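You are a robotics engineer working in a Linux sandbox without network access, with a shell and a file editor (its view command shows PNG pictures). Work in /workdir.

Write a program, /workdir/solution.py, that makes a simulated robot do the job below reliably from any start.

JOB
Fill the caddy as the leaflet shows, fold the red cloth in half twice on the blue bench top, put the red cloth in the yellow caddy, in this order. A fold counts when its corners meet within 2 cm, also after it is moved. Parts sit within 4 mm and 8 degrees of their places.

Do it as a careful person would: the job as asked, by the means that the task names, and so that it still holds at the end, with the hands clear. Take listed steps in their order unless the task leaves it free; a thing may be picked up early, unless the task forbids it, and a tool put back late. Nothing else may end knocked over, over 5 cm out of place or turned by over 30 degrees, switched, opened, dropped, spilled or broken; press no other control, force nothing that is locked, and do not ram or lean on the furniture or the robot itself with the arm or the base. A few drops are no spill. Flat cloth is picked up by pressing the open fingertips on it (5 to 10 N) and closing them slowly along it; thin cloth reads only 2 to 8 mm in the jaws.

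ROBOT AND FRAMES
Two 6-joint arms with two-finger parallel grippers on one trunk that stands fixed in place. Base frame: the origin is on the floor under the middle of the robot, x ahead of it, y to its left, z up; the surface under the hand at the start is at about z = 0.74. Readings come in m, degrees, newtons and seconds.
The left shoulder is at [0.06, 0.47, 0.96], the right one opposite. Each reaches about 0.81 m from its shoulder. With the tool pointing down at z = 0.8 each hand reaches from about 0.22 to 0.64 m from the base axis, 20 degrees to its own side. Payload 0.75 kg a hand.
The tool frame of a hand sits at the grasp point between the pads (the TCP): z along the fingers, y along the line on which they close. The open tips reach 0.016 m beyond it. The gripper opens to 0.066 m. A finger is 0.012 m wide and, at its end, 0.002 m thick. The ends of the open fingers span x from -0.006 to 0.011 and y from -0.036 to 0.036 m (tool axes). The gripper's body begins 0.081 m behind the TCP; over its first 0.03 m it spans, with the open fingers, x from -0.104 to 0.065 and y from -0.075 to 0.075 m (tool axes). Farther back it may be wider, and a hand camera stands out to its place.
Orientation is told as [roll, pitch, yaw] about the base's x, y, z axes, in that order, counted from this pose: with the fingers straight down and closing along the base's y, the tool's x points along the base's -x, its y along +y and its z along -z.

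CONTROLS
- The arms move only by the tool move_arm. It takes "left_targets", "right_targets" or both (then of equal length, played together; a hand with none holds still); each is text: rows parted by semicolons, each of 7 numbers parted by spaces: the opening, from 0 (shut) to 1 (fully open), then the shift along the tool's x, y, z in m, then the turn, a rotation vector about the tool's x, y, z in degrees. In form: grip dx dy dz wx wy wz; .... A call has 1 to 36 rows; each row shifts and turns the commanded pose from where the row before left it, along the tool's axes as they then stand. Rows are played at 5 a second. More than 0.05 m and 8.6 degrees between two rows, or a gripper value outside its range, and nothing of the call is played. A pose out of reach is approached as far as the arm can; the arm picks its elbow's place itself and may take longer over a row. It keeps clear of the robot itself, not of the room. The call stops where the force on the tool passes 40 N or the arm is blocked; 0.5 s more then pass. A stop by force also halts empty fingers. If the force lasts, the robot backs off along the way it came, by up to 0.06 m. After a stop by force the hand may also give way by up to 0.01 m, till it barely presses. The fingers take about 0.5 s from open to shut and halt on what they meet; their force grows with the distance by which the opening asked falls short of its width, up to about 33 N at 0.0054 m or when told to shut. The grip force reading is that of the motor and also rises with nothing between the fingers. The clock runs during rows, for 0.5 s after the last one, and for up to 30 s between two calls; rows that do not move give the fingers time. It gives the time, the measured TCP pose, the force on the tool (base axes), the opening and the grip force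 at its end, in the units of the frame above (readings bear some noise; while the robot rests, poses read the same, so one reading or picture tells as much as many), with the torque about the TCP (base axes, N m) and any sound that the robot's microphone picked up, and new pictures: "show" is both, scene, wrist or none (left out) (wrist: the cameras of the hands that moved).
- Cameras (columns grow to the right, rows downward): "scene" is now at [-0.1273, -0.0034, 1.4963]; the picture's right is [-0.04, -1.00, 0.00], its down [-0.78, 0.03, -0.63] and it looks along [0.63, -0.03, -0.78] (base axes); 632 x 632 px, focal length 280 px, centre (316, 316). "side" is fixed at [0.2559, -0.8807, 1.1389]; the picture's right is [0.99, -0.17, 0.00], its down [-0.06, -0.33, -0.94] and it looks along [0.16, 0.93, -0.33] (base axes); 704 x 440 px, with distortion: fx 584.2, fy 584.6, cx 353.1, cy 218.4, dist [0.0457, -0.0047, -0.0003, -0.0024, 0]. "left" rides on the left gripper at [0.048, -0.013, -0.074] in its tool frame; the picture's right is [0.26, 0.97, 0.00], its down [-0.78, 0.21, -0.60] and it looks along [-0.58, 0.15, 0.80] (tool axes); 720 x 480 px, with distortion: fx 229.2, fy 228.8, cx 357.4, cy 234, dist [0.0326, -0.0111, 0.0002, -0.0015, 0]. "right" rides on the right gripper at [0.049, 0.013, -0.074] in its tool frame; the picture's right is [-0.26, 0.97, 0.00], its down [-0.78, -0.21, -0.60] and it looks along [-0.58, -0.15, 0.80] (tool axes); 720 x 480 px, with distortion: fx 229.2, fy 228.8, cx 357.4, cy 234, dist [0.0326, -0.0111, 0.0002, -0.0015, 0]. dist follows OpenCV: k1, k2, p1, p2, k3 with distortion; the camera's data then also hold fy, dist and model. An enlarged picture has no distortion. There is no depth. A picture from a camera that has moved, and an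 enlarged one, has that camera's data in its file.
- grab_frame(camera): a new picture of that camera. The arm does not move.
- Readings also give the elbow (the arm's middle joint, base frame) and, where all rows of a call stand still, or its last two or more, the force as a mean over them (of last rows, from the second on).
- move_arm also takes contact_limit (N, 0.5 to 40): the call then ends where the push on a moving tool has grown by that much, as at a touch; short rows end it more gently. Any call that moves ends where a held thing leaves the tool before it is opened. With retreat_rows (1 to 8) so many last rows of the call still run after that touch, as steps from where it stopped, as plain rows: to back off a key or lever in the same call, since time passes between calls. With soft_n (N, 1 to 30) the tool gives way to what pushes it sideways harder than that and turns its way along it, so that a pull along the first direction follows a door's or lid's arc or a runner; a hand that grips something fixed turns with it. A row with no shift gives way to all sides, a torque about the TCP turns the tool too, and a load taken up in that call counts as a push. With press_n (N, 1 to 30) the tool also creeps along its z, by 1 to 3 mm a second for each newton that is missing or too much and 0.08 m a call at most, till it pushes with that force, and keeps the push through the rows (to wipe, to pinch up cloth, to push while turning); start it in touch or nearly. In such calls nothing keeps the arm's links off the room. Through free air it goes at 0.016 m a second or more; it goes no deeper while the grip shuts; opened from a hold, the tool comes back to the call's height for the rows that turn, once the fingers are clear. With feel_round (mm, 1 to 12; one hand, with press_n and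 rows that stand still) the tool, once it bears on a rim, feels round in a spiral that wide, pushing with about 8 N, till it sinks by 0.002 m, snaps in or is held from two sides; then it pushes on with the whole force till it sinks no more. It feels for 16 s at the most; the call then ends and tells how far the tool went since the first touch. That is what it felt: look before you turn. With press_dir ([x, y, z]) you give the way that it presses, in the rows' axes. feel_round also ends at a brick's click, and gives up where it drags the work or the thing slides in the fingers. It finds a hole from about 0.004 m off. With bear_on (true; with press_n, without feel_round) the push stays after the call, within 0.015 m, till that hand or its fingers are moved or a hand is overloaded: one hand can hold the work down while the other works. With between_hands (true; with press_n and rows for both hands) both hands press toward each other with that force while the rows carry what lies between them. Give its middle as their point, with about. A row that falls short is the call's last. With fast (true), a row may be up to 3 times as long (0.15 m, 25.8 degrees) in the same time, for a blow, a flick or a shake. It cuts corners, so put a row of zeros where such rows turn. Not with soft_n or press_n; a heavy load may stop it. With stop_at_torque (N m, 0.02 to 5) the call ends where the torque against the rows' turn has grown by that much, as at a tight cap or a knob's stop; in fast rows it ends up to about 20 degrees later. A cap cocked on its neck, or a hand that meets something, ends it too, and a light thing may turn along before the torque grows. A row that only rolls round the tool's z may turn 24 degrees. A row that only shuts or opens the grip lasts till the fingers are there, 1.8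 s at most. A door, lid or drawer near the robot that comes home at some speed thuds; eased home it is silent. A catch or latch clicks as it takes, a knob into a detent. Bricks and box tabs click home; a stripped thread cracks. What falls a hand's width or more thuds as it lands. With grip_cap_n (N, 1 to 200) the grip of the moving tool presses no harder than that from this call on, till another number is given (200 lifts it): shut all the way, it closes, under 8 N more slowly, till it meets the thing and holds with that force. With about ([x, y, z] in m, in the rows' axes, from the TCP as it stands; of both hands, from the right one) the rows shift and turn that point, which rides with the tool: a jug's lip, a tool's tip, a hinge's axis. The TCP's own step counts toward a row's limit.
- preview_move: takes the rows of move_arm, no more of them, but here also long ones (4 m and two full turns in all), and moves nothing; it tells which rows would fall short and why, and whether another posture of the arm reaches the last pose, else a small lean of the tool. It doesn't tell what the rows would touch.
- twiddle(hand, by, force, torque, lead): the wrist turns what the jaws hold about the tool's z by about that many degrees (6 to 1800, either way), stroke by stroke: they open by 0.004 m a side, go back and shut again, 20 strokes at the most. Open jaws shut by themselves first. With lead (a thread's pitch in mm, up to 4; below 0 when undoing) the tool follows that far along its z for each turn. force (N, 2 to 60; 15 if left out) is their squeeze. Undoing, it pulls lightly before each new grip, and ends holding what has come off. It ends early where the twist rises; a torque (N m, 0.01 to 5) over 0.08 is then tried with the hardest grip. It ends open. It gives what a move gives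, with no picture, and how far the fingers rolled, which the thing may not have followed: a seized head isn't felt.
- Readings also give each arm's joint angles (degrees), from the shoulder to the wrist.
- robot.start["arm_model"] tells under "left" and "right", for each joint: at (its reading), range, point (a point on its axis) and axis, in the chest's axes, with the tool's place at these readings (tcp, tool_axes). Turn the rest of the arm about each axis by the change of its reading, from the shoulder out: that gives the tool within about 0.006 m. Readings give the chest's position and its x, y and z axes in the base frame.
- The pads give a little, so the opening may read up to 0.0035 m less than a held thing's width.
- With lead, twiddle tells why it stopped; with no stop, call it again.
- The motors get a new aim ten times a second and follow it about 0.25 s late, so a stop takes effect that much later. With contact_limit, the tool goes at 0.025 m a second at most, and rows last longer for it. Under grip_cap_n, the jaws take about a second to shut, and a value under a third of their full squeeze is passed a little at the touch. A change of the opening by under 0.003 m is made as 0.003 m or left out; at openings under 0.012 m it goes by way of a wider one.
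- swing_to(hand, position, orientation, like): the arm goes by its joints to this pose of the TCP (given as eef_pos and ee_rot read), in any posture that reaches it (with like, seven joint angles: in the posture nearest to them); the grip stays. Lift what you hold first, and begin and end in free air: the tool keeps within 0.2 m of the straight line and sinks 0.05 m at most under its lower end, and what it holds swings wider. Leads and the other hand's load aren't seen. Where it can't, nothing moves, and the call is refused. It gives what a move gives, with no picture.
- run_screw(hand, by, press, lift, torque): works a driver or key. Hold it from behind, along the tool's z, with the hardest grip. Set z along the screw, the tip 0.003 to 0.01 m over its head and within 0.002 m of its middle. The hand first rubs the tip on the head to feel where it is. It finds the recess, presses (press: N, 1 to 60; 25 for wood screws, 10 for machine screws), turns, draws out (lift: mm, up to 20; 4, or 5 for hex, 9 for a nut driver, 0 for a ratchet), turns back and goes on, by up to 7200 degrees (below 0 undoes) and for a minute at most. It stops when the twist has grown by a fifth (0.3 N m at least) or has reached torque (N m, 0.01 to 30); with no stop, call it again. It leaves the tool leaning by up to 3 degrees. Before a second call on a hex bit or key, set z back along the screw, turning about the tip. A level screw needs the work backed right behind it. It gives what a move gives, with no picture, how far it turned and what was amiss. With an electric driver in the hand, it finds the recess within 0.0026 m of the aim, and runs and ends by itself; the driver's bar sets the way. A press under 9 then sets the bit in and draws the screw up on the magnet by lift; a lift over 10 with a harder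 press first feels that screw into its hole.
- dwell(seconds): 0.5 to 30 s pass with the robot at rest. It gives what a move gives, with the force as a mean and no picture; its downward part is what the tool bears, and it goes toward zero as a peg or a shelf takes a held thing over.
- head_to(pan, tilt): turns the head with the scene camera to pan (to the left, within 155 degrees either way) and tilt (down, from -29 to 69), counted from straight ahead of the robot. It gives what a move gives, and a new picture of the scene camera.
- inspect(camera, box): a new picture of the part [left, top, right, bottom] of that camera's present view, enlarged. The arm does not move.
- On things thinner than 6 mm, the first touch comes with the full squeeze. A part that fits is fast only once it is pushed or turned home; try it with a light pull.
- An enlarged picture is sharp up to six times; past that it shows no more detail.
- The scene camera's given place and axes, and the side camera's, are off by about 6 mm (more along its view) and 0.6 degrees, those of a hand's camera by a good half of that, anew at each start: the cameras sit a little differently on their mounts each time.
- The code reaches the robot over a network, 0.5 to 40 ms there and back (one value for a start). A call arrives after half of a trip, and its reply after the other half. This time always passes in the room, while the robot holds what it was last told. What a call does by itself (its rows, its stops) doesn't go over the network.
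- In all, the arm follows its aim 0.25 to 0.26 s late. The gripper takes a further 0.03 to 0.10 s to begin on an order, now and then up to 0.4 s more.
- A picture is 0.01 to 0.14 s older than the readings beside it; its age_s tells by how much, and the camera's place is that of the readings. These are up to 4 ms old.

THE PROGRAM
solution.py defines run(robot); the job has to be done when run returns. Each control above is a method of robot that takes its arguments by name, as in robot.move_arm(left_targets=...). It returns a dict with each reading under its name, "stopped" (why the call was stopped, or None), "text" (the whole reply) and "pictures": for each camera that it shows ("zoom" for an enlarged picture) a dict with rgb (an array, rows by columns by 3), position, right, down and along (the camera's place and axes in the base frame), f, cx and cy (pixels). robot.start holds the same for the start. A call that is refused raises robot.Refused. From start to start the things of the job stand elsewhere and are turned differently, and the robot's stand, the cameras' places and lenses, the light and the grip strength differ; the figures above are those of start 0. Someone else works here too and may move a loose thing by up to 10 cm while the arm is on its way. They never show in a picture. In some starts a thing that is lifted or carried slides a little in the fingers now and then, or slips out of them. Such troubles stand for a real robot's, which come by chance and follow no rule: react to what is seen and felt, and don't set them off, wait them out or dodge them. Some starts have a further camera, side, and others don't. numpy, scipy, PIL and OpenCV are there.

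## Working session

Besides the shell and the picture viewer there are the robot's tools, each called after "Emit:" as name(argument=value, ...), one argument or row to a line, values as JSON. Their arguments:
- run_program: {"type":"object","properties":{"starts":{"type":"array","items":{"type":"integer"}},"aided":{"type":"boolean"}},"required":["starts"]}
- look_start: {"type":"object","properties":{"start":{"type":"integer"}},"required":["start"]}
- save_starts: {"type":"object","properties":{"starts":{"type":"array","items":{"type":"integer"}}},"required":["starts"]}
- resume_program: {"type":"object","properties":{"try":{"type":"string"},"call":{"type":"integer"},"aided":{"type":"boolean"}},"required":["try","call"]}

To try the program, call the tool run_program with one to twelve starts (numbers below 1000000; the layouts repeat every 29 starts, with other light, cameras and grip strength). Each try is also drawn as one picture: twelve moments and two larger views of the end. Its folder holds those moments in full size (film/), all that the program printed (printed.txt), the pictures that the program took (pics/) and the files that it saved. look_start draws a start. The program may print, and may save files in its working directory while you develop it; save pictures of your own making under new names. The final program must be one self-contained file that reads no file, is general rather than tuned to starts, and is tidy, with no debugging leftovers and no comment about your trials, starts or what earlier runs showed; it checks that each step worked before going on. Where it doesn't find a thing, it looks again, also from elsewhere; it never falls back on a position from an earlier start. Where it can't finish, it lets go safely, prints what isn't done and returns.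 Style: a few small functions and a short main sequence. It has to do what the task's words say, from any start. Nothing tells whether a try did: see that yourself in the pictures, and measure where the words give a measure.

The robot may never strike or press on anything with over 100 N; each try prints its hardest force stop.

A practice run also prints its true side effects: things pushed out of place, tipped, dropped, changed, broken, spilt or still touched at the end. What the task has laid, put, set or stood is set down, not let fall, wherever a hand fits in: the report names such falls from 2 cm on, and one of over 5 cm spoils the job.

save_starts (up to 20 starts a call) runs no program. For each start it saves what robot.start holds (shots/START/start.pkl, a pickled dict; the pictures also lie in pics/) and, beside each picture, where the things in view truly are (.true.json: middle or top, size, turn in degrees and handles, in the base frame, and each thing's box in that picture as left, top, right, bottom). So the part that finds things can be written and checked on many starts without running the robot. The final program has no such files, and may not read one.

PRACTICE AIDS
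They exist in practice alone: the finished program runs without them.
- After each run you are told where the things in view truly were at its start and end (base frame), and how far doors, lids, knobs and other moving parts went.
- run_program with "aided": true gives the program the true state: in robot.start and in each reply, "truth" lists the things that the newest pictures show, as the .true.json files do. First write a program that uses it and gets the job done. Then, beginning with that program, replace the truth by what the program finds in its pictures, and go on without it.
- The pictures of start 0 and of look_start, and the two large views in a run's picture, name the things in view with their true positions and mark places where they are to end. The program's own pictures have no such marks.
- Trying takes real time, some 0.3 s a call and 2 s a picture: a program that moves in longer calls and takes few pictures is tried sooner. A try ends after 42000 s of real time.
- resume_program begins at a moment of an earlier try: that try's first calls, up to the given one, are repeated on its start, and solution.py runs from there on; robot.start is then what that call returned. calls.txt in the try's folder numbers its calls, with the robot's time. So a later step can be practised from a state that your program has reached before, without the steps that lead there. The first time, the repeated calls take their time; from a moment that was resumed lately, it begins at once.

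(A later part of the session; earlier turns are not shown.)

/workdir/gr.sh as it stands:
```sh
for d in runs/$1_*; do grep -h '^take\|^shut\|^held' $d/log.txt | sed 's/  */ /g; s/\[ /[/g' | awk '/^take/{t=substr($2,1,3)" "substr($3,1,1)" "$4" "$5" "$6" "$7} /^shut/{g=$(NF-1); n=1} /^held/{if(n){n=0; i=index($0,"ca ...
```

Emit:
run_program(
  starts=[44,14,16,19,28,22],
  aided=true,
)

```text
start 44: the program ran to its end; ended at 83 s after 81 calls; force stops 0; side effects: tap cloth is still touched; picture: runs/116_start44/film.png
truly, at the start (base frame, m): red capped bottle middle [0.269, -0.39, 0.782], turned 78.0 degrees; green capped bottle middle [0.504, -0.156, 0.782], turned 27.0 degrees; blue capped bottle middle [0.258, -0.124, 0.782], turned -127.0 degrees; purple capped bottle middle [0.266, -0.27, 0.782], turned -100.0 degrees; small spirit bottle middle [0.333, -0.142, 0.785], turned -177.0 degrees; thermometer case middle [0.601, -0.099, 0.807], turned -97.0 degrees; black labelling marker middle [0.606, -0.051, 0.807], turned -97.0 degrees; red cloth middle [0.405, 0.165, 0.741], its own corners [[0.226, 0.342, 0.741], [0.277, -0.037, 0.742], [0.574, -0.007, 0.741], [0.524, 0.372, 0.741]], 100% lying open; blue bench top top [0.56, 0.005, 0.74], turned -90.0 degrees; yellow caddy top [0.47, -0.416, 0.745], turned 52.0 degrees; yellow caddy middle [0.487, -0.394, 0.757], turned 52.0 degrees; pen stand middle [0.603, -0.075, 0.755], turned -97.0 degrees
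truly, at the end (base frame, m): red capped bottle middle [0.269, -0.39, 0.782], turned 78.0 degrees; green capped bottle middle [0.504, -0.156, 0.782], turned 27.0 degrees; blue capped bottle middle [0.258, -0.124, 0.782], turned -127.0 degrees; purple capped bottle middle [0.266, -0.27, 0.782], turned -100.0 degrees; small spirit bottle middle [0.333, -0.142, 0.785], turned -177.0 degrees; thermometer case middle [0.601, -0.099, 0.807], turned -97.0 degrees; black labelling marker middle [0.606, -0.051, 0.807], turned -97.0 degrees; red cloth middle [0.516, 0.206, 0.848], its own corners [[0.513, 0.407, 0.781], [0.505, 0.026, 0.775], [0.518, 0.014, 0.778], [0.526, 0.393, 0.785]], 9% lying open; blue bench top top [0.56, 0.005, 0.74], turned -90.0 degrees; yellow caddy top [0.47, -0.416, 0.745], turned 52.0 degrees; pen stand middle [0.603, -0.075, 0.755], turned -97.0 degrees; leaflet middle [0.771, 0.074, 0.873], turned -85.0 degrees; sample bottle middle [0.848, 0.48, 0.807], turned -80.0 degrees; sample bottle middle [0.86, 0.56, 0.807], turned -75.0 degrees; yellow caddy middle [0.487, -0.394, 0.757], turned 52.0 degrees

start 14: the program ran to its end; ended at 143 s after 124 calls; force stops 0; side effects: tap cloth is still touched; picture: runs/116_start14/film.png
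truly, at the start (base frame, m): red capped bottle middle [0.285, -0.339, 0.782], turned -99.0 degrees; green capped bottle middle [0.22, -0.378, 0.782], turned 176.0 degrees; blue capped bottle middle [0.285, -0.238, 0.782], turned -159.0 degrees; purple capped bottle middle [0.408, -0.484, 0.782], turned 85.0 degrees; small spirit bottle middle [0.252, -0.16, 0.785], turned 67.0 degrees; thermometer case middle [0.606, -0.09, 0.807], turned -92.0 degrees; black labelling marker middle [0.608, -0.042, 0.807], turned -92.0 degrees; red cloth middle [0.387, 0.146, 0.741], its own corners [[0.242, 0.352, 0.741], [0.225, -0.031, 0.742], [0.523, -0.053, 0.741], [0.54, 0.328, 0.741]], 100% lying open; blue bench top top [0.56, 0.005, 0.74], turned -90.0 degrees; yellow caddy top [0.455, -0.272, 0.745], turned -90.0 degrees; yellow caddy middle [0.455, -0.3, 0.757], turned -90.0 degrees; pen stand middle [0.607, -0.066, 0.755], turned -92.0 degrees
truly, at the end (base frame, m): red capped bottle middle [0.285, -0.339, 0.782], turned -99.0 degrees; green capped bottle middle [0.22, -0.378, 0.782], turned 176.0 degrees; blue capped bottle middle [0.285, -0.238, 0.782], turned -159.0 degrees; purple capped bottle middle [0.408, -0.484, 0.782], turned 85.0 degrees; small spirit bottle middle [0.252, -0.16, 0.785], turned 67.0 degrees; thermometer case middle [0.606, -0.09, 0.807], turned -92.0 degrees; black labelling marker middle [0.608, -0.042, 0.807], turned -92.0 degrees; red cloth middle [0.492, 0.194, 0.841], its own corners [[0.492, 0.401, 0.792], [0.495, 0.02, 0.775], [0.519, -0.007, 0.783], [0.501, 0.373, 0.756]], 15% lying open; blue bench top top [0.56, 0.005, 0.74], turned -90.0 degrees; yellow caddy top [0.455, -0.272, 0.745], turned -90.0 degrees; pen stand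 middle [0.607, -0.066, 0.755], turned -92.0 degrees; leaflet middle [0.76, 0.035, 0.873], turned -87.0 degrees; yellow caddy middle [0.455, -0.3, 0.757], turned -90.0 degrees; sample bottle middle [0.848, 0.48, 0.807], turned -80.0 degrees; sample bottle middle [0.86, 0.56, 0.807], turned -75.0 degrees

start 16: the program ran to its end; ended at 84 s after 78 calls; force stops 0; side effects: tap cloth is still touched; picture: runs/116_start16/film.png
truly, at the start (base frame, m): red capped bottle middle [0.245, -0.377, 0.782], turned -179.0 degrees; green capped bottle middle [0.29, -0.186, 0.782], turned -55.0 degrees; blue capped bottle middle [0.268, -0.467, 0.782], turned 67.0 degrees; purple capped bottle middle [0.285, -0.256, 0.782], turned -70.0 degrees; small spirit bottle middle [0.296, -0.33, 0.785], turned 51.0 degrees; thermometer case middle [0.594, -0.124, 0.807], turned -88.0 degrees; black labelling marker middle [0.593, -0.076, 0.807], turned -88.0 degrees; red cloth middle [0.383, 0.118, 0.741], its own corners [[0.239, 0.324, 0.741], [0.221, -0.058, 0.742], [0.518, -0.081, 0.741], [0.537, 0.3, 0.741]], 100% lying open; blue bench top top [0.56, 0.005, 0.74], turned -90.0 degrees; yellow caddy top [0.521, -0.32, 0.745], turned -121.0 degrees; yellow caddy middle [0.507, -0.344, 0.757], turned -121.0 degrees; pen stand middle [0.593, -0.1, 0.755], turned -88.0 degrees; leaflet middle [0.765, 0.106, 0.873], turned -94.0 degrees
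truly, at the end (base frame, m): red capped bottle middle [0.245, -0.377, 0.782], turned -179.0 degrees; green capped bottle middle [0.29, -0.186, 0.782], turned -55.0 degrees; blue capped bottle middle [0.268, -0.467, 0.782], turned 67.0 degrees; purple capped bottle middle [0.285, -0.256, 0.782], turned -70.0 degrees; small spirit bottle middle [0.296, -0.33, 0.785], turned 51.0 degrees; thermometer case middle [0.594, -0.124, 0.807], turned -88.0 degrees; black labelling marker middle [0.593, -0.076, 0.807], turned -88.0 degrees; red cloth middle [0.511, 0.201, 0.847], its own corners [[0.508, 0.402, 0.781], [0.503, 0.02, 0.774], [0.51, 0.01, 0.776], [0.522, 0.392, 0.789]], 12% lying open; blue bench top top [0.56, 0.005, 0.74], turned -90.0 degrees; yellow caddy top [0.521, -0.32, 0.745], turned -121.0 degrees; pen stand middle [0.593, -0.1, 0.755], turned -88.0 degrees; leaflet middle [0.765, 0.106, 0.873], turned -94.0 degrees; sample bottle middle [0.848, 0.48, 0.807], turned -80.0 degrees; sample bottle middle [0.86, 0.56, 0.807], turned -75.0 degrees; yellow caddy middle [0.507, -0.344, 0.757], turned -121.0 degrees

start 19: the program ran to its end; ended at 83 s after 79 calls; force stops 0; side effects: tap cloth is still touched; picture: runs/116_start19/film.png
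truly, at the start (base frame, m): red capped bottle middle [0.289, -0.35, 0.782], turned 92.0 degrees; green capped bottle middle [0.371, -0.133, 0.782], turned 115.0 degrees; blue capped bottle middle [0.24, -0.276, 0.782], turned -91.0 degrees; purple capped bottle middle [0.265, -0.432, 0.782], turned -9.0 degrees; small spirit bottle middle [0.232, -0.227, 0.785], turned -100.0 degrees; thermometer case middle [0.604, -0.099, 0.807], turned -100.0 degrees; black labelling marker middle [0.612, -0.052, 0.807], turned -100.0 degrees; red cloth middle [0.418, 0.088, 0.741], its own corners [[0.254, 0.279, 0.741], [0.274, -0.103, 0.742], [0.573, -0.097, 0.741], [0.553, 0.285, 0.741]], 100% lying open; blue bench top top [0.56, 0.005, 0.74], turned -90.0 degrees; yellow caddy top [0.509, -0.32, 0.745], turned -172.0 degrees; yellow caddy middle [0.481, -0.324, 0.757], turned -172.0 degrees; pen stand middle [0.608, -0.076, 0.755], turned -100.0 degrees; leaflet middle [0.769, 0.062, 0.873], turned -94.0 degrees
truly, at the end (base frame, m): red capped bottle middle [0.289, -0.35, 0.782], turned 92.0 degrees; green capped bottle middle [0.369, -0.151, 0.782], turned 117.0 degrees; blue capped bottle middle [0.24, -0.276, 0.782], turned -91.0 degrees; purple capped bottle middle [0.265, -0.432, 0.782], turned -9.0 degrees; small spirit bottle middle [0.232, -0.227, 0.785], turned -100.0 degrees; thermometer case middle [0.604, -0.099, 0.807], turned -100.0 degrees; black labelling marker middle [0.612, -0.052, 0.807], turned -100.0 degrees; red cloth middle [0.515, 0.203, 0.846], its own corners [[0.512, 0.404, 0.779], [0.515, 0.022, 0.773], [0.516, 0.011, 0.776], [0.537, 0.393, 0.786]], 10% lying open; blue bench top top [0.56, 0.005, 0.74], turned -90.0 degrees; yellow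 caddy top [0.509, -0.32, 0.745], turned -172.0 degrees; pen stand middle [0.608, -0.076, 0.755], turned -100.0 degrees; leaflet middle [0.769, 0.062, 0.873], turned -94.0 degrees; sample bottle middle [0.848, 0.48, 0.807], turned -80.0 degrees; yellow caddy middle [0.481, -0.324, 0.757], turned -172.0 degrees; sample bottle middle [0.86, 0.56, 0.807], turned -75.0 degrees

start 28: the program ran to its end; ended at 85 s after 78 calls; force stops 0; side effects: tap cloth is still touched; picture: runs/116_start28/film.png
truly, at the start (base frame, m): red capped bottle middle [0.336, -0.406, 0.782], turned -97.0 degrees; green capped bottle middle [0.446, -0.541, 0.782], turned -136.0 degrees; blue capped bottle middle [0.352, -0.308, 0.782], turned -153.0 degrees; purple capped bottle middle [0.453, -0.121, 0.782], turned -34.0 degrees; small spirit bottle middle [0.337, -0.247, 0.785], turned 89.0 degrees; thermometer case middle [0.589, -0.17, 0.807], turned -99.0 degrees; black labelling marker middle [0.596, -0.122, 0.807], turned -99.0 degrees; red cloth middle [0.419, 0.154, 0.741], its own corners [[0.247, 0.337, 0.741], [0.284, -0.044, 0.742], [0.582, -0.024, 0.741], [0.545, 0.356, 0.741]], 100% lying open; blue bench top top [0.56, 0.005, 0.74], turned -90.0 degrees; yellow caddy top [0.593, -0.339, 0.745], turned -178.0 degrees; pen stand middle [0.593, -0.146, 0.755], turned -99.0 degrees; yellow caddy middle [0.565, -0.34, 0.757], turned -178.0 degrees; leaflet middle [0.758, 0.078, 0.873], turned -88.0 degrees
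truly, at the end (base frame, m): red capped bottle middle [0.336, -0.406, 0.782], turned -97.0 degrees; green capped bottle middle [0.446, -0.541, 0.782], turned -136.0 degrees; blue capped bottle middle [0.352, -0.308, 0.782], turned -153.0 degrees; purple capped bottle middle [0.453, -0.121, 0.782], turned -34.0 degrees; small spirit bottle middle [0.337, -0.247, 0.785], turned 89.0 degrees; thermometer case middle [0.589, -0.17, 0.807], turned -99.0 degrees; black labelling marker middle [0.596, -0.122, 0.807], turned -99.0 degrees; red cloth middle [0.514, 0.207, 0.835], its own corners [[0.517, 0.411, 0.778], [0.511, 0.029, 0.753], [0.512, 0.018, 0.758], [0.529, 0.399, 0.783]], 13% lying open; blue bench top top [0.56, 0.005, 0.74], turned -90.0 degrees; yellow caddy top [0.593, -0.339, 0.745], turned -178.0 degrees; pen stand middle [0.593, -0.146, 0.755], turned -99.0 degrees; leaflet middle [0.758, 0.078, 0.873], turned -88.0 degrees; sample bottle middle [0.848, 0.48, 0.807], turned -80.0 degrees; yellow caddy middle [0.565, -0.34, 0.757], turned -178.0 degrees; sample bottle middle [0.86, 0.56, 0.807], turned -75.0 degrees

start 22: the program ran to its end; ended at 139 s after 125 calls; force stops 0; side effects: tap cloth is still touched; picture: runs/116_start22/film.png
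truly, at the start (base frame, m): red capped bottle middle [0.297, -0.306, 0.782], turned -107.0 degrees; green capped bottle middle [0.274, -0.135, 0.782], turned -90.0 degrees; blue capped bottle middle [0.319, -0.209, 0.782], turned -173.0 degrees; purple capped bottle middle [0.34, -0.522, 0.782], turned 178.0 degrees; small spirit bottle middle [0.29, -0.4, 0.785], turned 161.0 degrees; thermometer case middle [0.663, -0.127, 0.807], turned -81.0 degrees; black labelling marker middle [0.655, -0.08, 0.807], turned -81.0 degrees; red cloth middle [0.388, 0.114, 0.741], its own corners [[0.209, 0.29, 0.741], [0.261, -0.089, 0.742], [0.558, -0.057, 0.741], [0.506, 0.321, 0.741]], 100% lying open; blue bench top top [0.56, 0.005, 0.74], turned -90.0 degrees; yellow caddy top [0.554, -0.321, 0.745], turned 172.0 degrees; yellow caddy middle [0.526, -0.317, 0.757], turned 172.0 degrees; pen stand middle [0.659, -0.104, 0.755], turned -81.0 degrees; leaflet middle [0.727, 0.201, 0.873], turned -99.0 degrees
truly, at the end (base frame, m): red capped bottle middle [0.297, -0.306, 0.782], turned -107.0 degrees; green capped bottle middle [0.274, -0.135, 0.782], turned -90.0 degrees; blue capped bottle middle [0.319, -0.209, 0.782], turned -173.0 degrees; purple capped bottle middle [0.34, -0.522, 0.782], turned 178.0 degrees; small spirit bottle middle [0.29, -0.4, 0.785], turned 161.0 degrees; thermometer case middle [0.663, -0.127, 0.807], turned -81.0 degrees; black labelling marker middle [0.655, -0.08, 0.807], turned -81.0 degrees; red cloth middle [0.503, 0.183, 0.839], its own corners [[0.513, 0.384, 0.777], [0.51, 0.002, 0.769], [0.515, -0.01, 0.773], [0.518, 0.372, 0.781]], 15% lying open; blue bench top top [0.56, 0.005, 0.74], turned -90.0 degrees; yellow caddy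 top [0.554, -0.321, 0.745], turned 172.0 degrees; pen stand middle [0.659, -0.104, 0.755], turned -81.0 degrees; leaflet middle [0.727, 0.201, 0.873], turned -99.0 degrees; yellow caddy middle [0.526, -0.317, 0.757], turned 172.0 degrees; sample bottle middle [0.848, 0.48, 0.807], turned -80.0 degrees; sample bottle middle [0.86, 0.56, 0.807], turned -75.0 degrees
```

```bash
cd /workdir && for s in 44 14 16 19 28 22; do echo $s; grep -E "^(H |Q |drawn|STOP)" runs/116_start$s/log.txt | sed 's/, /,/g; s/[][]//g' | cut -c1-70| tr '\n' '|'; echo; done
```

```text
44
STOP 58.3 stopped in row 10 (left hand): the held thing left the tool;|Q | t6 -3 22,20 =-5 g20 | t6 3 20,20 =3 g20|drawn 22,17|H up 1,1 13,5 130,129,130,129 0|H A 3,-1 15,9 131,128,130,131 -2|H 20 4,1 14,10 129,125,131,130 -1|H 30 6,3 14,9 129,123,132,129 -1|H 45 6,4 14,11 129,123,131,127 -1|H slack 7,4 12,10 130,123,132,128 -4|H taut 6,4 14,10 129,123,132,128 -2|H again 5,4 15,10 128,123,131,127 0|H back 2,-1 14,10 130,128,130,131 -1|H -15 -4,-4 18,8 127,131,127,131 0|H 30 4,3 14,12 128,124,132,129 0|
14
STOP 66.8 stopped in row 10 (left hand): the held thing left the tool;|Q | t6 14 28,-21 =-36 g0 | t6 10 22,18 =5 g23|drawn 28,18|STOP 118.5 stopped in row 10 (right hand): the held thing left the too|Q | t6 4 23,14 =-5 g20 | t6 5 19,19 =5 g23|drawn 27,21|H up -43,7 30,29 119,162,134,127 1|H A -43,8 30,28 118,161,135,127 0|H 20 -39,7 29,29 115,154,133,126 -4|H 30 -37,7 29,28 113,150,134,127 -1|H 45 -37,8 29,28 114,151,135,127 0|H slack -37,8 29,28 114,151,135,127 -7|H taut -37,8 28,28 114,151,135,127 2|H again -36,7 29,28 115,151,135,128 2|H back -40,4 29,28 119,159,134,130 2|H -15 -42,1 29,28 117,159,131,130 0|H 30 -36,8 28,27 115,151,134,126 2|
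16
STOP 57.0 stopped in row 10 (right hand): the held thing left the tool|Q | t6 12 25,20 =7 g21 | t6 5 19,21 =7 g21|drawn 24,15|H up -1,0 12,12 128,129,130,130 -1|H A -1,0 11,12 129,130,128,128 0|H 20 4,2 12,12 128,124,131,129 -2|H 30 6,4 10,11 127,121,132,128 1|H 45 7,5 10,12 128,121,133,128 -1|H slack 5,5 12,13 126,121,132,127 -11|H taut 7,6 10,10 129,122,132,126 2|H again 8,6 12,11 129,121,133,127 1|H back 2,-1 11,9 128,126,128,129 1|H -15 -6,-4 10,12 123,129,122,126 0|H 30 8,2 10,10 129,121,131,129 0|
19
STOP 58.3 stopped in row 10 (left hand): the held thing left the tool;|Q | t6 6 25,17 =-1 g21 | t6 6 21,19 =4 g23|drawn 28,19|H up -2,0 17,10 130,132,130,130 0|H A -2,-2 16,10 130,132,129,131 0|H 20 2,1 12,11 129,127,132,131 0|H 30 8,2 10,10 130,122,131,129 -1|H 45 7,3 11,11 130,123,131,128 0|H slack 5,4 11,11 129,124,133,129 -6|H taut 6,4 11,11 130,124,132,128 0|H again 6,4 11,12 130,124,133,129 0|H back 1,1 11,11 128,127,132,131 0|H -15 -3,-3 11,10 126,129,128,131 1|H 30 7,3 11,11 129,122,133,130 1|
28
STOP 58.2 stopped in row 10 (left hand): the held thing left the tool;|Q | t6 6 24,18 =0 g24 | t6 3 18,22 =7 g24|drawn 24,14|H up -1,1 11,11 129,130,131,130 1|H A -2,0 12,12 129,131,129,129 0|H 20 3,1 13,13 129,126,133,132 1|H 30 5,2 11,11 129,124,131,129 -3|H 45 6,4 12,12 130,124,132,128 -1|H slack 5,4 14,13 127,122,133,129 -10|H taut 7,4 11,12 131,124,132,128 2|H again 6,4 12,11 131,125,133,129 2|H back 1,-1 12,11 129,128,130,131 3|H -15 -9,-3 9,11 120,129,122,125 -2|H 30 5,5 12,12 129,124,183,178 -2|
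22
STOP 56.5 stopped in row 7 (left hand): the held thing left the tool; |Q | t6 11 28,13 =-4 g19 | t6 -4 19,22 =-1 g22|drawn 29,19|STOP 113.7 stopped in row 8 (left hand): the held thing left the tool;|Q | t6 0 26,15 =-11 g19 | t6 -4 16,20 =0 g23|drawn 28,17|H up -1,2 13,13 130,131,133,131 3|H A -2,1 13,13 129,131,133,132 -1|H 20 3,2 12,13 130,127,135,133 3|H 30 4,4 13,13 128,124,135,131 -4|H 45 5,4 12,13 129,124,134,130 -1|H slack 5,4 14,13 129,124,135,131 -6|H taut 5,4 13,13 130,125,135,131 3|H again 5,3 13,13 129,124,134,131 -1|H back 1,-1 12,13 130,129,132,133 1|H -15 -1,-2 13,13 129,130,129,131 1|H 30 5,4 12,12 129,124,135,131 1|
```

```bash
cd /workdir && grep -E "^(C see|Q|drawn|slid|felt|sight|STOP)" runs/116_start14/log.txt | sed 's/, /,/g; s/[][]//g' | cut -c1-120; grep -E "inspect" runs/116_start14/calls.txt | awk '$2>55&&$2<130{printf $2" "}'
```

```text
C see 34.7 252,332,1 rel -11,-383,1,288,-400,0,298,-19,0 S 493 pairs 299 299 0.743 1.0 
C see 35.7 252,332,1 rel -11,-383,1,288,-400,0,298,-19,0 S 493 pairs 299 299 0.743 1.0 
sight left 74 154 -10.5  -0.4  -9.1   1.3   0.2  -0.6 True
sight right 111 154  3.5 11.8  1.3 -0.1  0.8 -0.3 True
felt -0. -1. 1,-1,6 -3.8,-1.5,36.1
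felt -0. -1. 3,-2,3 -3.7,1.0,16.5
felt -0. -1. 3,1,2 6.9,-1.2,25.7
felt -0. -1. 1,3,2 6.8,8.8,16.8
STOP 66.8 stopped in row 10 (left hand): the held thing left the tool; the commanded pose is now the (0.3753,0.331,0.759
Q | t6 14 28,-21 =-36 g0 | t6 10 22,18 =5 g23
drawn 28,18
C see 95.8 249,328,1 rel -6,-379,1,289,-399,0,294,-17,0 S 493 pairs 295 295 0.745 1.0 
C see 96.8 249,328,1 rel -6,-379,1,289,-399,0,294,-17,0 S 493 pairs 295 295 0.745 1.0 
sight left 90 154 -4.2 -1.5 -2.2  0.4 -1.  -0.2 True
sight right 109 154  3.4  0.7  1.5 -0.1  0.7 -0.3 True
felt -0. -1. -3,1,0 6.8,-3.8,17.4
felt -0. -1. -1,0,1 4.7,8.0,22.0
STOP 118.5 stopped in row 10 (right hand): the held thing left the tool; the commanded pose is now th (0.3769,-0.0384,0.
Q | t6 4 23,14 =-5 g20 | t6 5 19,19 =5 g23
drawn 27,21
62.1 75.9 76.0 95.8 96.8 113.8 127.8 127.8 
```

```bash
cd /workdir && wc -l src/*.py && cat src/a_base.py src/g_main.py && cat strip.py mkf.sh mk.sh
```

```text
   114 src/a_base.py
   117 src/b_item.py
   276 src/b_view.py
   376 src/c_arm.py
   303 src/d_fill.py
    24 src/e1.py
    11 src/e10.py
     6 src/e11.py
    12 src/e12.py
     7 src/e13.py
    14 src/e14.py
    15 src/e15.py
    23 src/e16.py
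     5 src/e17.py
     5 src/e18.py
    35 src/e19.py
    23 src/e2.py
    23 src/e20.py
     6 src/e21.py
     6 src/e22.py
     6 src/e23.py
     6 src/e24.py
    29 src/e3.py
    22 src/e4.py
    41 src/e5.py
    40 src/e6.py
    16 src/e7.py
    20 src/e8.py
    32 src/e9.py
   104 src/e_haul.py
   369 src/f_fold.py
     7 src/g1.py
     7 src/g2.py
    12 src/g3.py
   100 src/g_main.py
    13 src/h1.py
    43 src/h2.py
    35 src/h3.py
    30 src/h4.py
    14 src/h5.py
    25 src/i1.py
     1 src/i2.py
    34 src/j1.py
     8 src/j2.py
    41 src/j3.py
    30 src/j4.py
    15 src/k1.py
    26 src/k2.py
    29 src/p_cloth.py
    52 src/q_cloth.py
     4 src/r1.py
     4 src/r2.py
     6 src/r3.py
     5 src/r4.py
    40 src/s_cloth.py
   117 src/t_cloth.py
    43 src/u_cloth.py
    31 src/v_cloth.py
    73 src/vis0.py
    82 src/w_cloth.py
   162 src/x_cloth.py
    64 src/x_dev.py
    51 src/x_dev2.py
     9 src/x_resume.py
    63 src/xlib.py
    53 src/y_cloth.py
    54 src/z_cloth.py
  3469 total
"""Fill the sampling caddy, fold the cloth twice and lay it in the caddy.

Poses are 4 x 4 matrices in the base frame; lengths are in metres.
"""
import collections
import contextlib
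import itertools
import re

import cv2
import numpy as np
from scipy.spatial.transform import Rotation

inv, norm, rad = np.linalg.inv, np.linalg.norm, np.radians
UP = np.array([0.0, 0.0, 1.0])
DOWN = np.diag([-1.0, 1.0, -1.0])   # the tool's axes with the fingers straight down
TIP = np.array([[1, 0, 0, 0.0025], [0, 1, 0, 0], [0, 0, 1, 0.016], [0, 0, 0, 1]])   # between the fingertips
BENCH = 0.74
RIM = 0.034                         # height of the caddy's block of holes
WALL = 0.0255                       # height of the caddy's walls
FLOOR = 0.005                       # height of the caddy's floor
BAY = np.array([-0.028, 0, FLOOR])  # the middle of the caddy's open bay
HOLES = {                           # x, y and radius in the caddy's frame, as the leaflet shows
    "red": (0.1, -0.099, 0.0185), "green": (0.1, -0.052, 0.0185),
    "blue": (0.1, -0.005, 0.0185), "purple": (0.1, 0.042, 0.0185),
    "spirit": (0.1, 0.079, 0.0134), "thermometer": (0.0825, 0.109, 0.0077),
    "marker": (0.1175, 0.109, 0.0077)}


class Trouble(Exception):
    """A step did not work."""


# ---------------------------------------------------------------- geometry

def turn(vector):
    return Rotation.from_rotvec(vector).as_matrix()


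def frame(axes=np.eye(3), origin=(0, 0, 0)):
    pose = np.eye(4)
    pose[:3, :3], pose[:3, 3] = axes, origin
    return pose


def nudge(step):
    """The pose of a shift and a rotation vector."""
    return frame(turn(step[3:6]), step[:3])


def twist(pose):
    return np.r_[pose[:3, 3], Rotation.from_matrix(pose[:3, :3]).as_rotvec()]


def apply(pose, points):
    return np.asarray(points) @ pose[:3, :3].T + pose[:3, 3]


def apply_each(poses, edges):
    return np.einsum("kij,snj->skni", poses[:, :3, :3], edges) + poses[:, None, :3, 3]


def shifted(pose, by):
    return frame(pose[:3, :3], pose[:3, 3] + by)


def gap(start, goal):
    """Shift and rotation vector from one pose to another, in base axes."""
    return np.r_[(goal - start)[:3, 3], twist(goal @ inv(start))[3:]]


def blend(start, goal, share):
    step = gap(start, goal) * share
    return frame(turn(step[3:]) @ start[:3, :3], start[:3, 3] + step[:3])


def unit(vector):
    return vector / (norm(vector, axis=-1, keepdims=True) + 1e-12)


def heading(vector):
    return np.arctan2(vector[1], vector[0])


def along(angle):
    return np.array([np.cos(angle), np.sin(angle), 0.0])


def tool_pose(point, yaw, tilt=0.0):
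    """The fingers lean from straight down toward `yaw` and close level, across it."""
    return frame(turn(UP * yaw) @ turn([0, -tilt, 0]) @ DOWN, point)


def tip_pose(point, yaw, tilt=0.0, roll=0.0):
    """The same with the fingertips at the point, and rolled about the level line along `yaw`."""
    return frame(turn(along(yaw) * roll) @ tool_pose(point, yaw, tilt)[:3, :3], point) @ inv(TIP)


def leaned(pose, spin):
    """A tool's pose turned about its fingertips."""
    tips = pose @ TIP
    return frame(turn(spin) @ tips[:3, :3], tips[:3, 3]) @ inv(TIP)


def on_bench(point, yaw=0.0):
    return frame(turn(UP * yaw), (point[0], point[1], BENCH))


def slopes(function, at):
    """The value of a function and its Jacobian."""
    value = function(at)
    return value, np.stack([(function(at + 1e-5 * e) - value) / 1e-5 for e in np.eye(len(at))], 1)


# ---------------------------------------------------------------- the job

def withdraw(cell):
    """Let go safely: what a hand holds is lowered first."""
    for arm in cell.arms:
        with contextlib.suppress(Trouble, cell.robot.Refused):
            drop = (arm.tip() if arm.held is None else (arm.hand() @ arm.held)[:3, 3])[2] - BENCH - 0.01
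            if arm.grip == 0 and arm.reading("finger_gap") > 0.001 and drop > 0.01:
                arm.move(arm.eased(shifted(arm.hand(), -UP * drop)), contact_limit=15)
        with contextlib.suppress(Trouble, cell.robot.Refused):
            arm.held = None
            arm.jaws(max(arm.grip, 0.7))
            if arm.tip()[2] < BENCH + 0.15:
                rise(arm)


def persist(cell, step, *arguments, till=None):
    """Take a step with the cloth, and anew after a mishap; `till` looks whether it has worked."""
    for _ in range(3):
        try:
            outcome = step(cell, *arguments)
            if till is None:
                return outcome
        except Trouble as trouble:
            print(f"{trouble}; trying again")
            withdraw(cell)
        if till and till():
            return
    raise Trouble(f"the step '{step.__name__.replace('_', ' ')}' doesn't work")


def halved(cell, size, side):
    """Whether the cloth, which had that depth and width, is now half as long on one side."""
    cloth = see_cloth(cell)
    seen = np.array([cloth.depth, cloth.width])
    if np.abs(seen - size / (1 + np.eye(2)[side])).max() < 0.035:
        return True
    if np.abs(seen - size).max() < 0.045:
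        return False
    raise Trouble("the cloth is out of shape")


def in_bay(cell):
    """Whether the cloth lies in the caddy's bay."""
    cloth = see_cloth(cell)
    cloth_truth(cell,'bay',F=cell.caddy@frame(origin=BAY)) #DEV
    return norm((apply(inv(cell.caddy), cloth.middle) - BAY)[:2]) < 0.07


def fold(cell):
    flat = see_cloth(cell)
    size = np.array([flat.depth, flat.width])
    persist(cell, first_fold, flat.depth, till=lambda: halved(cell, size, 0))
    cell.more=dict(size=size); save(cell,'fold1') #DEV
    persist(cell, second_fold, persist(cell, Brink, END_GRIP), till=lambda: halved(cell, size / (2, 1), 1))


def put_away(cell):
    """Slide the caddy within the left hand's reach, lay the cloth in it, and slide it back."""
    overview(cell)
    home = cell.caddy
    haul(cell, BERTH, 0.018)
    try:
        cell.left.doubt[range(12, 15), range(12, 15)] += 0.008 ** 2
        calibrate(cell.left)
        errors = cell.left.errors
        persist(cell, turn_cloth)
        cell.more=dict(home=home,errors=errors); save(cell,'turned') #DEV
        persist(cell, lay_in, persist(cell, Brink, CORNER_GRIP), errors, till=lambda: in_bay(cell))
        save(cell,'laid') #DEV
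    finally:
        withdraw(cell)
        haul(cell, home, 0.026)


def check(cell):
    missing = [part.name for part in PARTS if not seated(cell, part)] + ["cloth"] * (not in_bay(cell))
    if missing:
        raise Trouble(f"not seen in the caddy: {', '.join(missing)}")


def run(robot):
    cell = Cell(robot)
    todo = {"fill the caddy": fill, "fold the cloth": fold, "put the cloth in the caddy": put_away, "check it all": check}
    try:
        _note(robot.start) #DEV
        survey(cell)
        if TRUTH: cell.G=to_scene(cell) #DEV
        for arm in cell.arms:
            calibrate(arm)
            arm.park()
        for name, step in list(todo.items()):
            step(cell)
            del todo[name]
            save(cell,step.__name__) #DEV
        print("The job is done.")
    except Exception as trouble:
        import traceback; print(traceback.format_exc()[-900:]) #DEV
        withdraw(cell)
        print(f"Stopped, because {trouble}. Not done: {', '.join(todo)}.")
# strip.py: build the final, self-contained solution.py
import re,subprocess
s=''.join(open(f'/workdir/src/{n}.py').read().rstrip('\n')+'\n\n\n' for n in 'a_base b_view b_item c_arm d_fill e_haul f_fold g_main'.split())
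s='\n'.join(l for l in s.split('\n') if '#DEV' not in l).rstrip('\n')+'\n'
open('/workdir/solution.py','w').write(s); compile(s,'s','exec')
print(len(s.split('\n')),'lines; longest',max(map(len,s.split('\n'))),'; leftovers',re.findall(r"\b(?:V\[|TRUTH|keep\(|say\(|mm\()",s))
#!/bin/bash
/workdir/mk.sh d_fill e_haul f_fold x_dev x_dev2 g_main x_resume
#!/bin/bash
cd /workdir; cat src/a_base.py src/b_view.py src/b_item.py src/c_arm.py $(for f in "$@"; do echo src/$f.py; done) > solution.py; python3 -m py_compile solution.py; date
```

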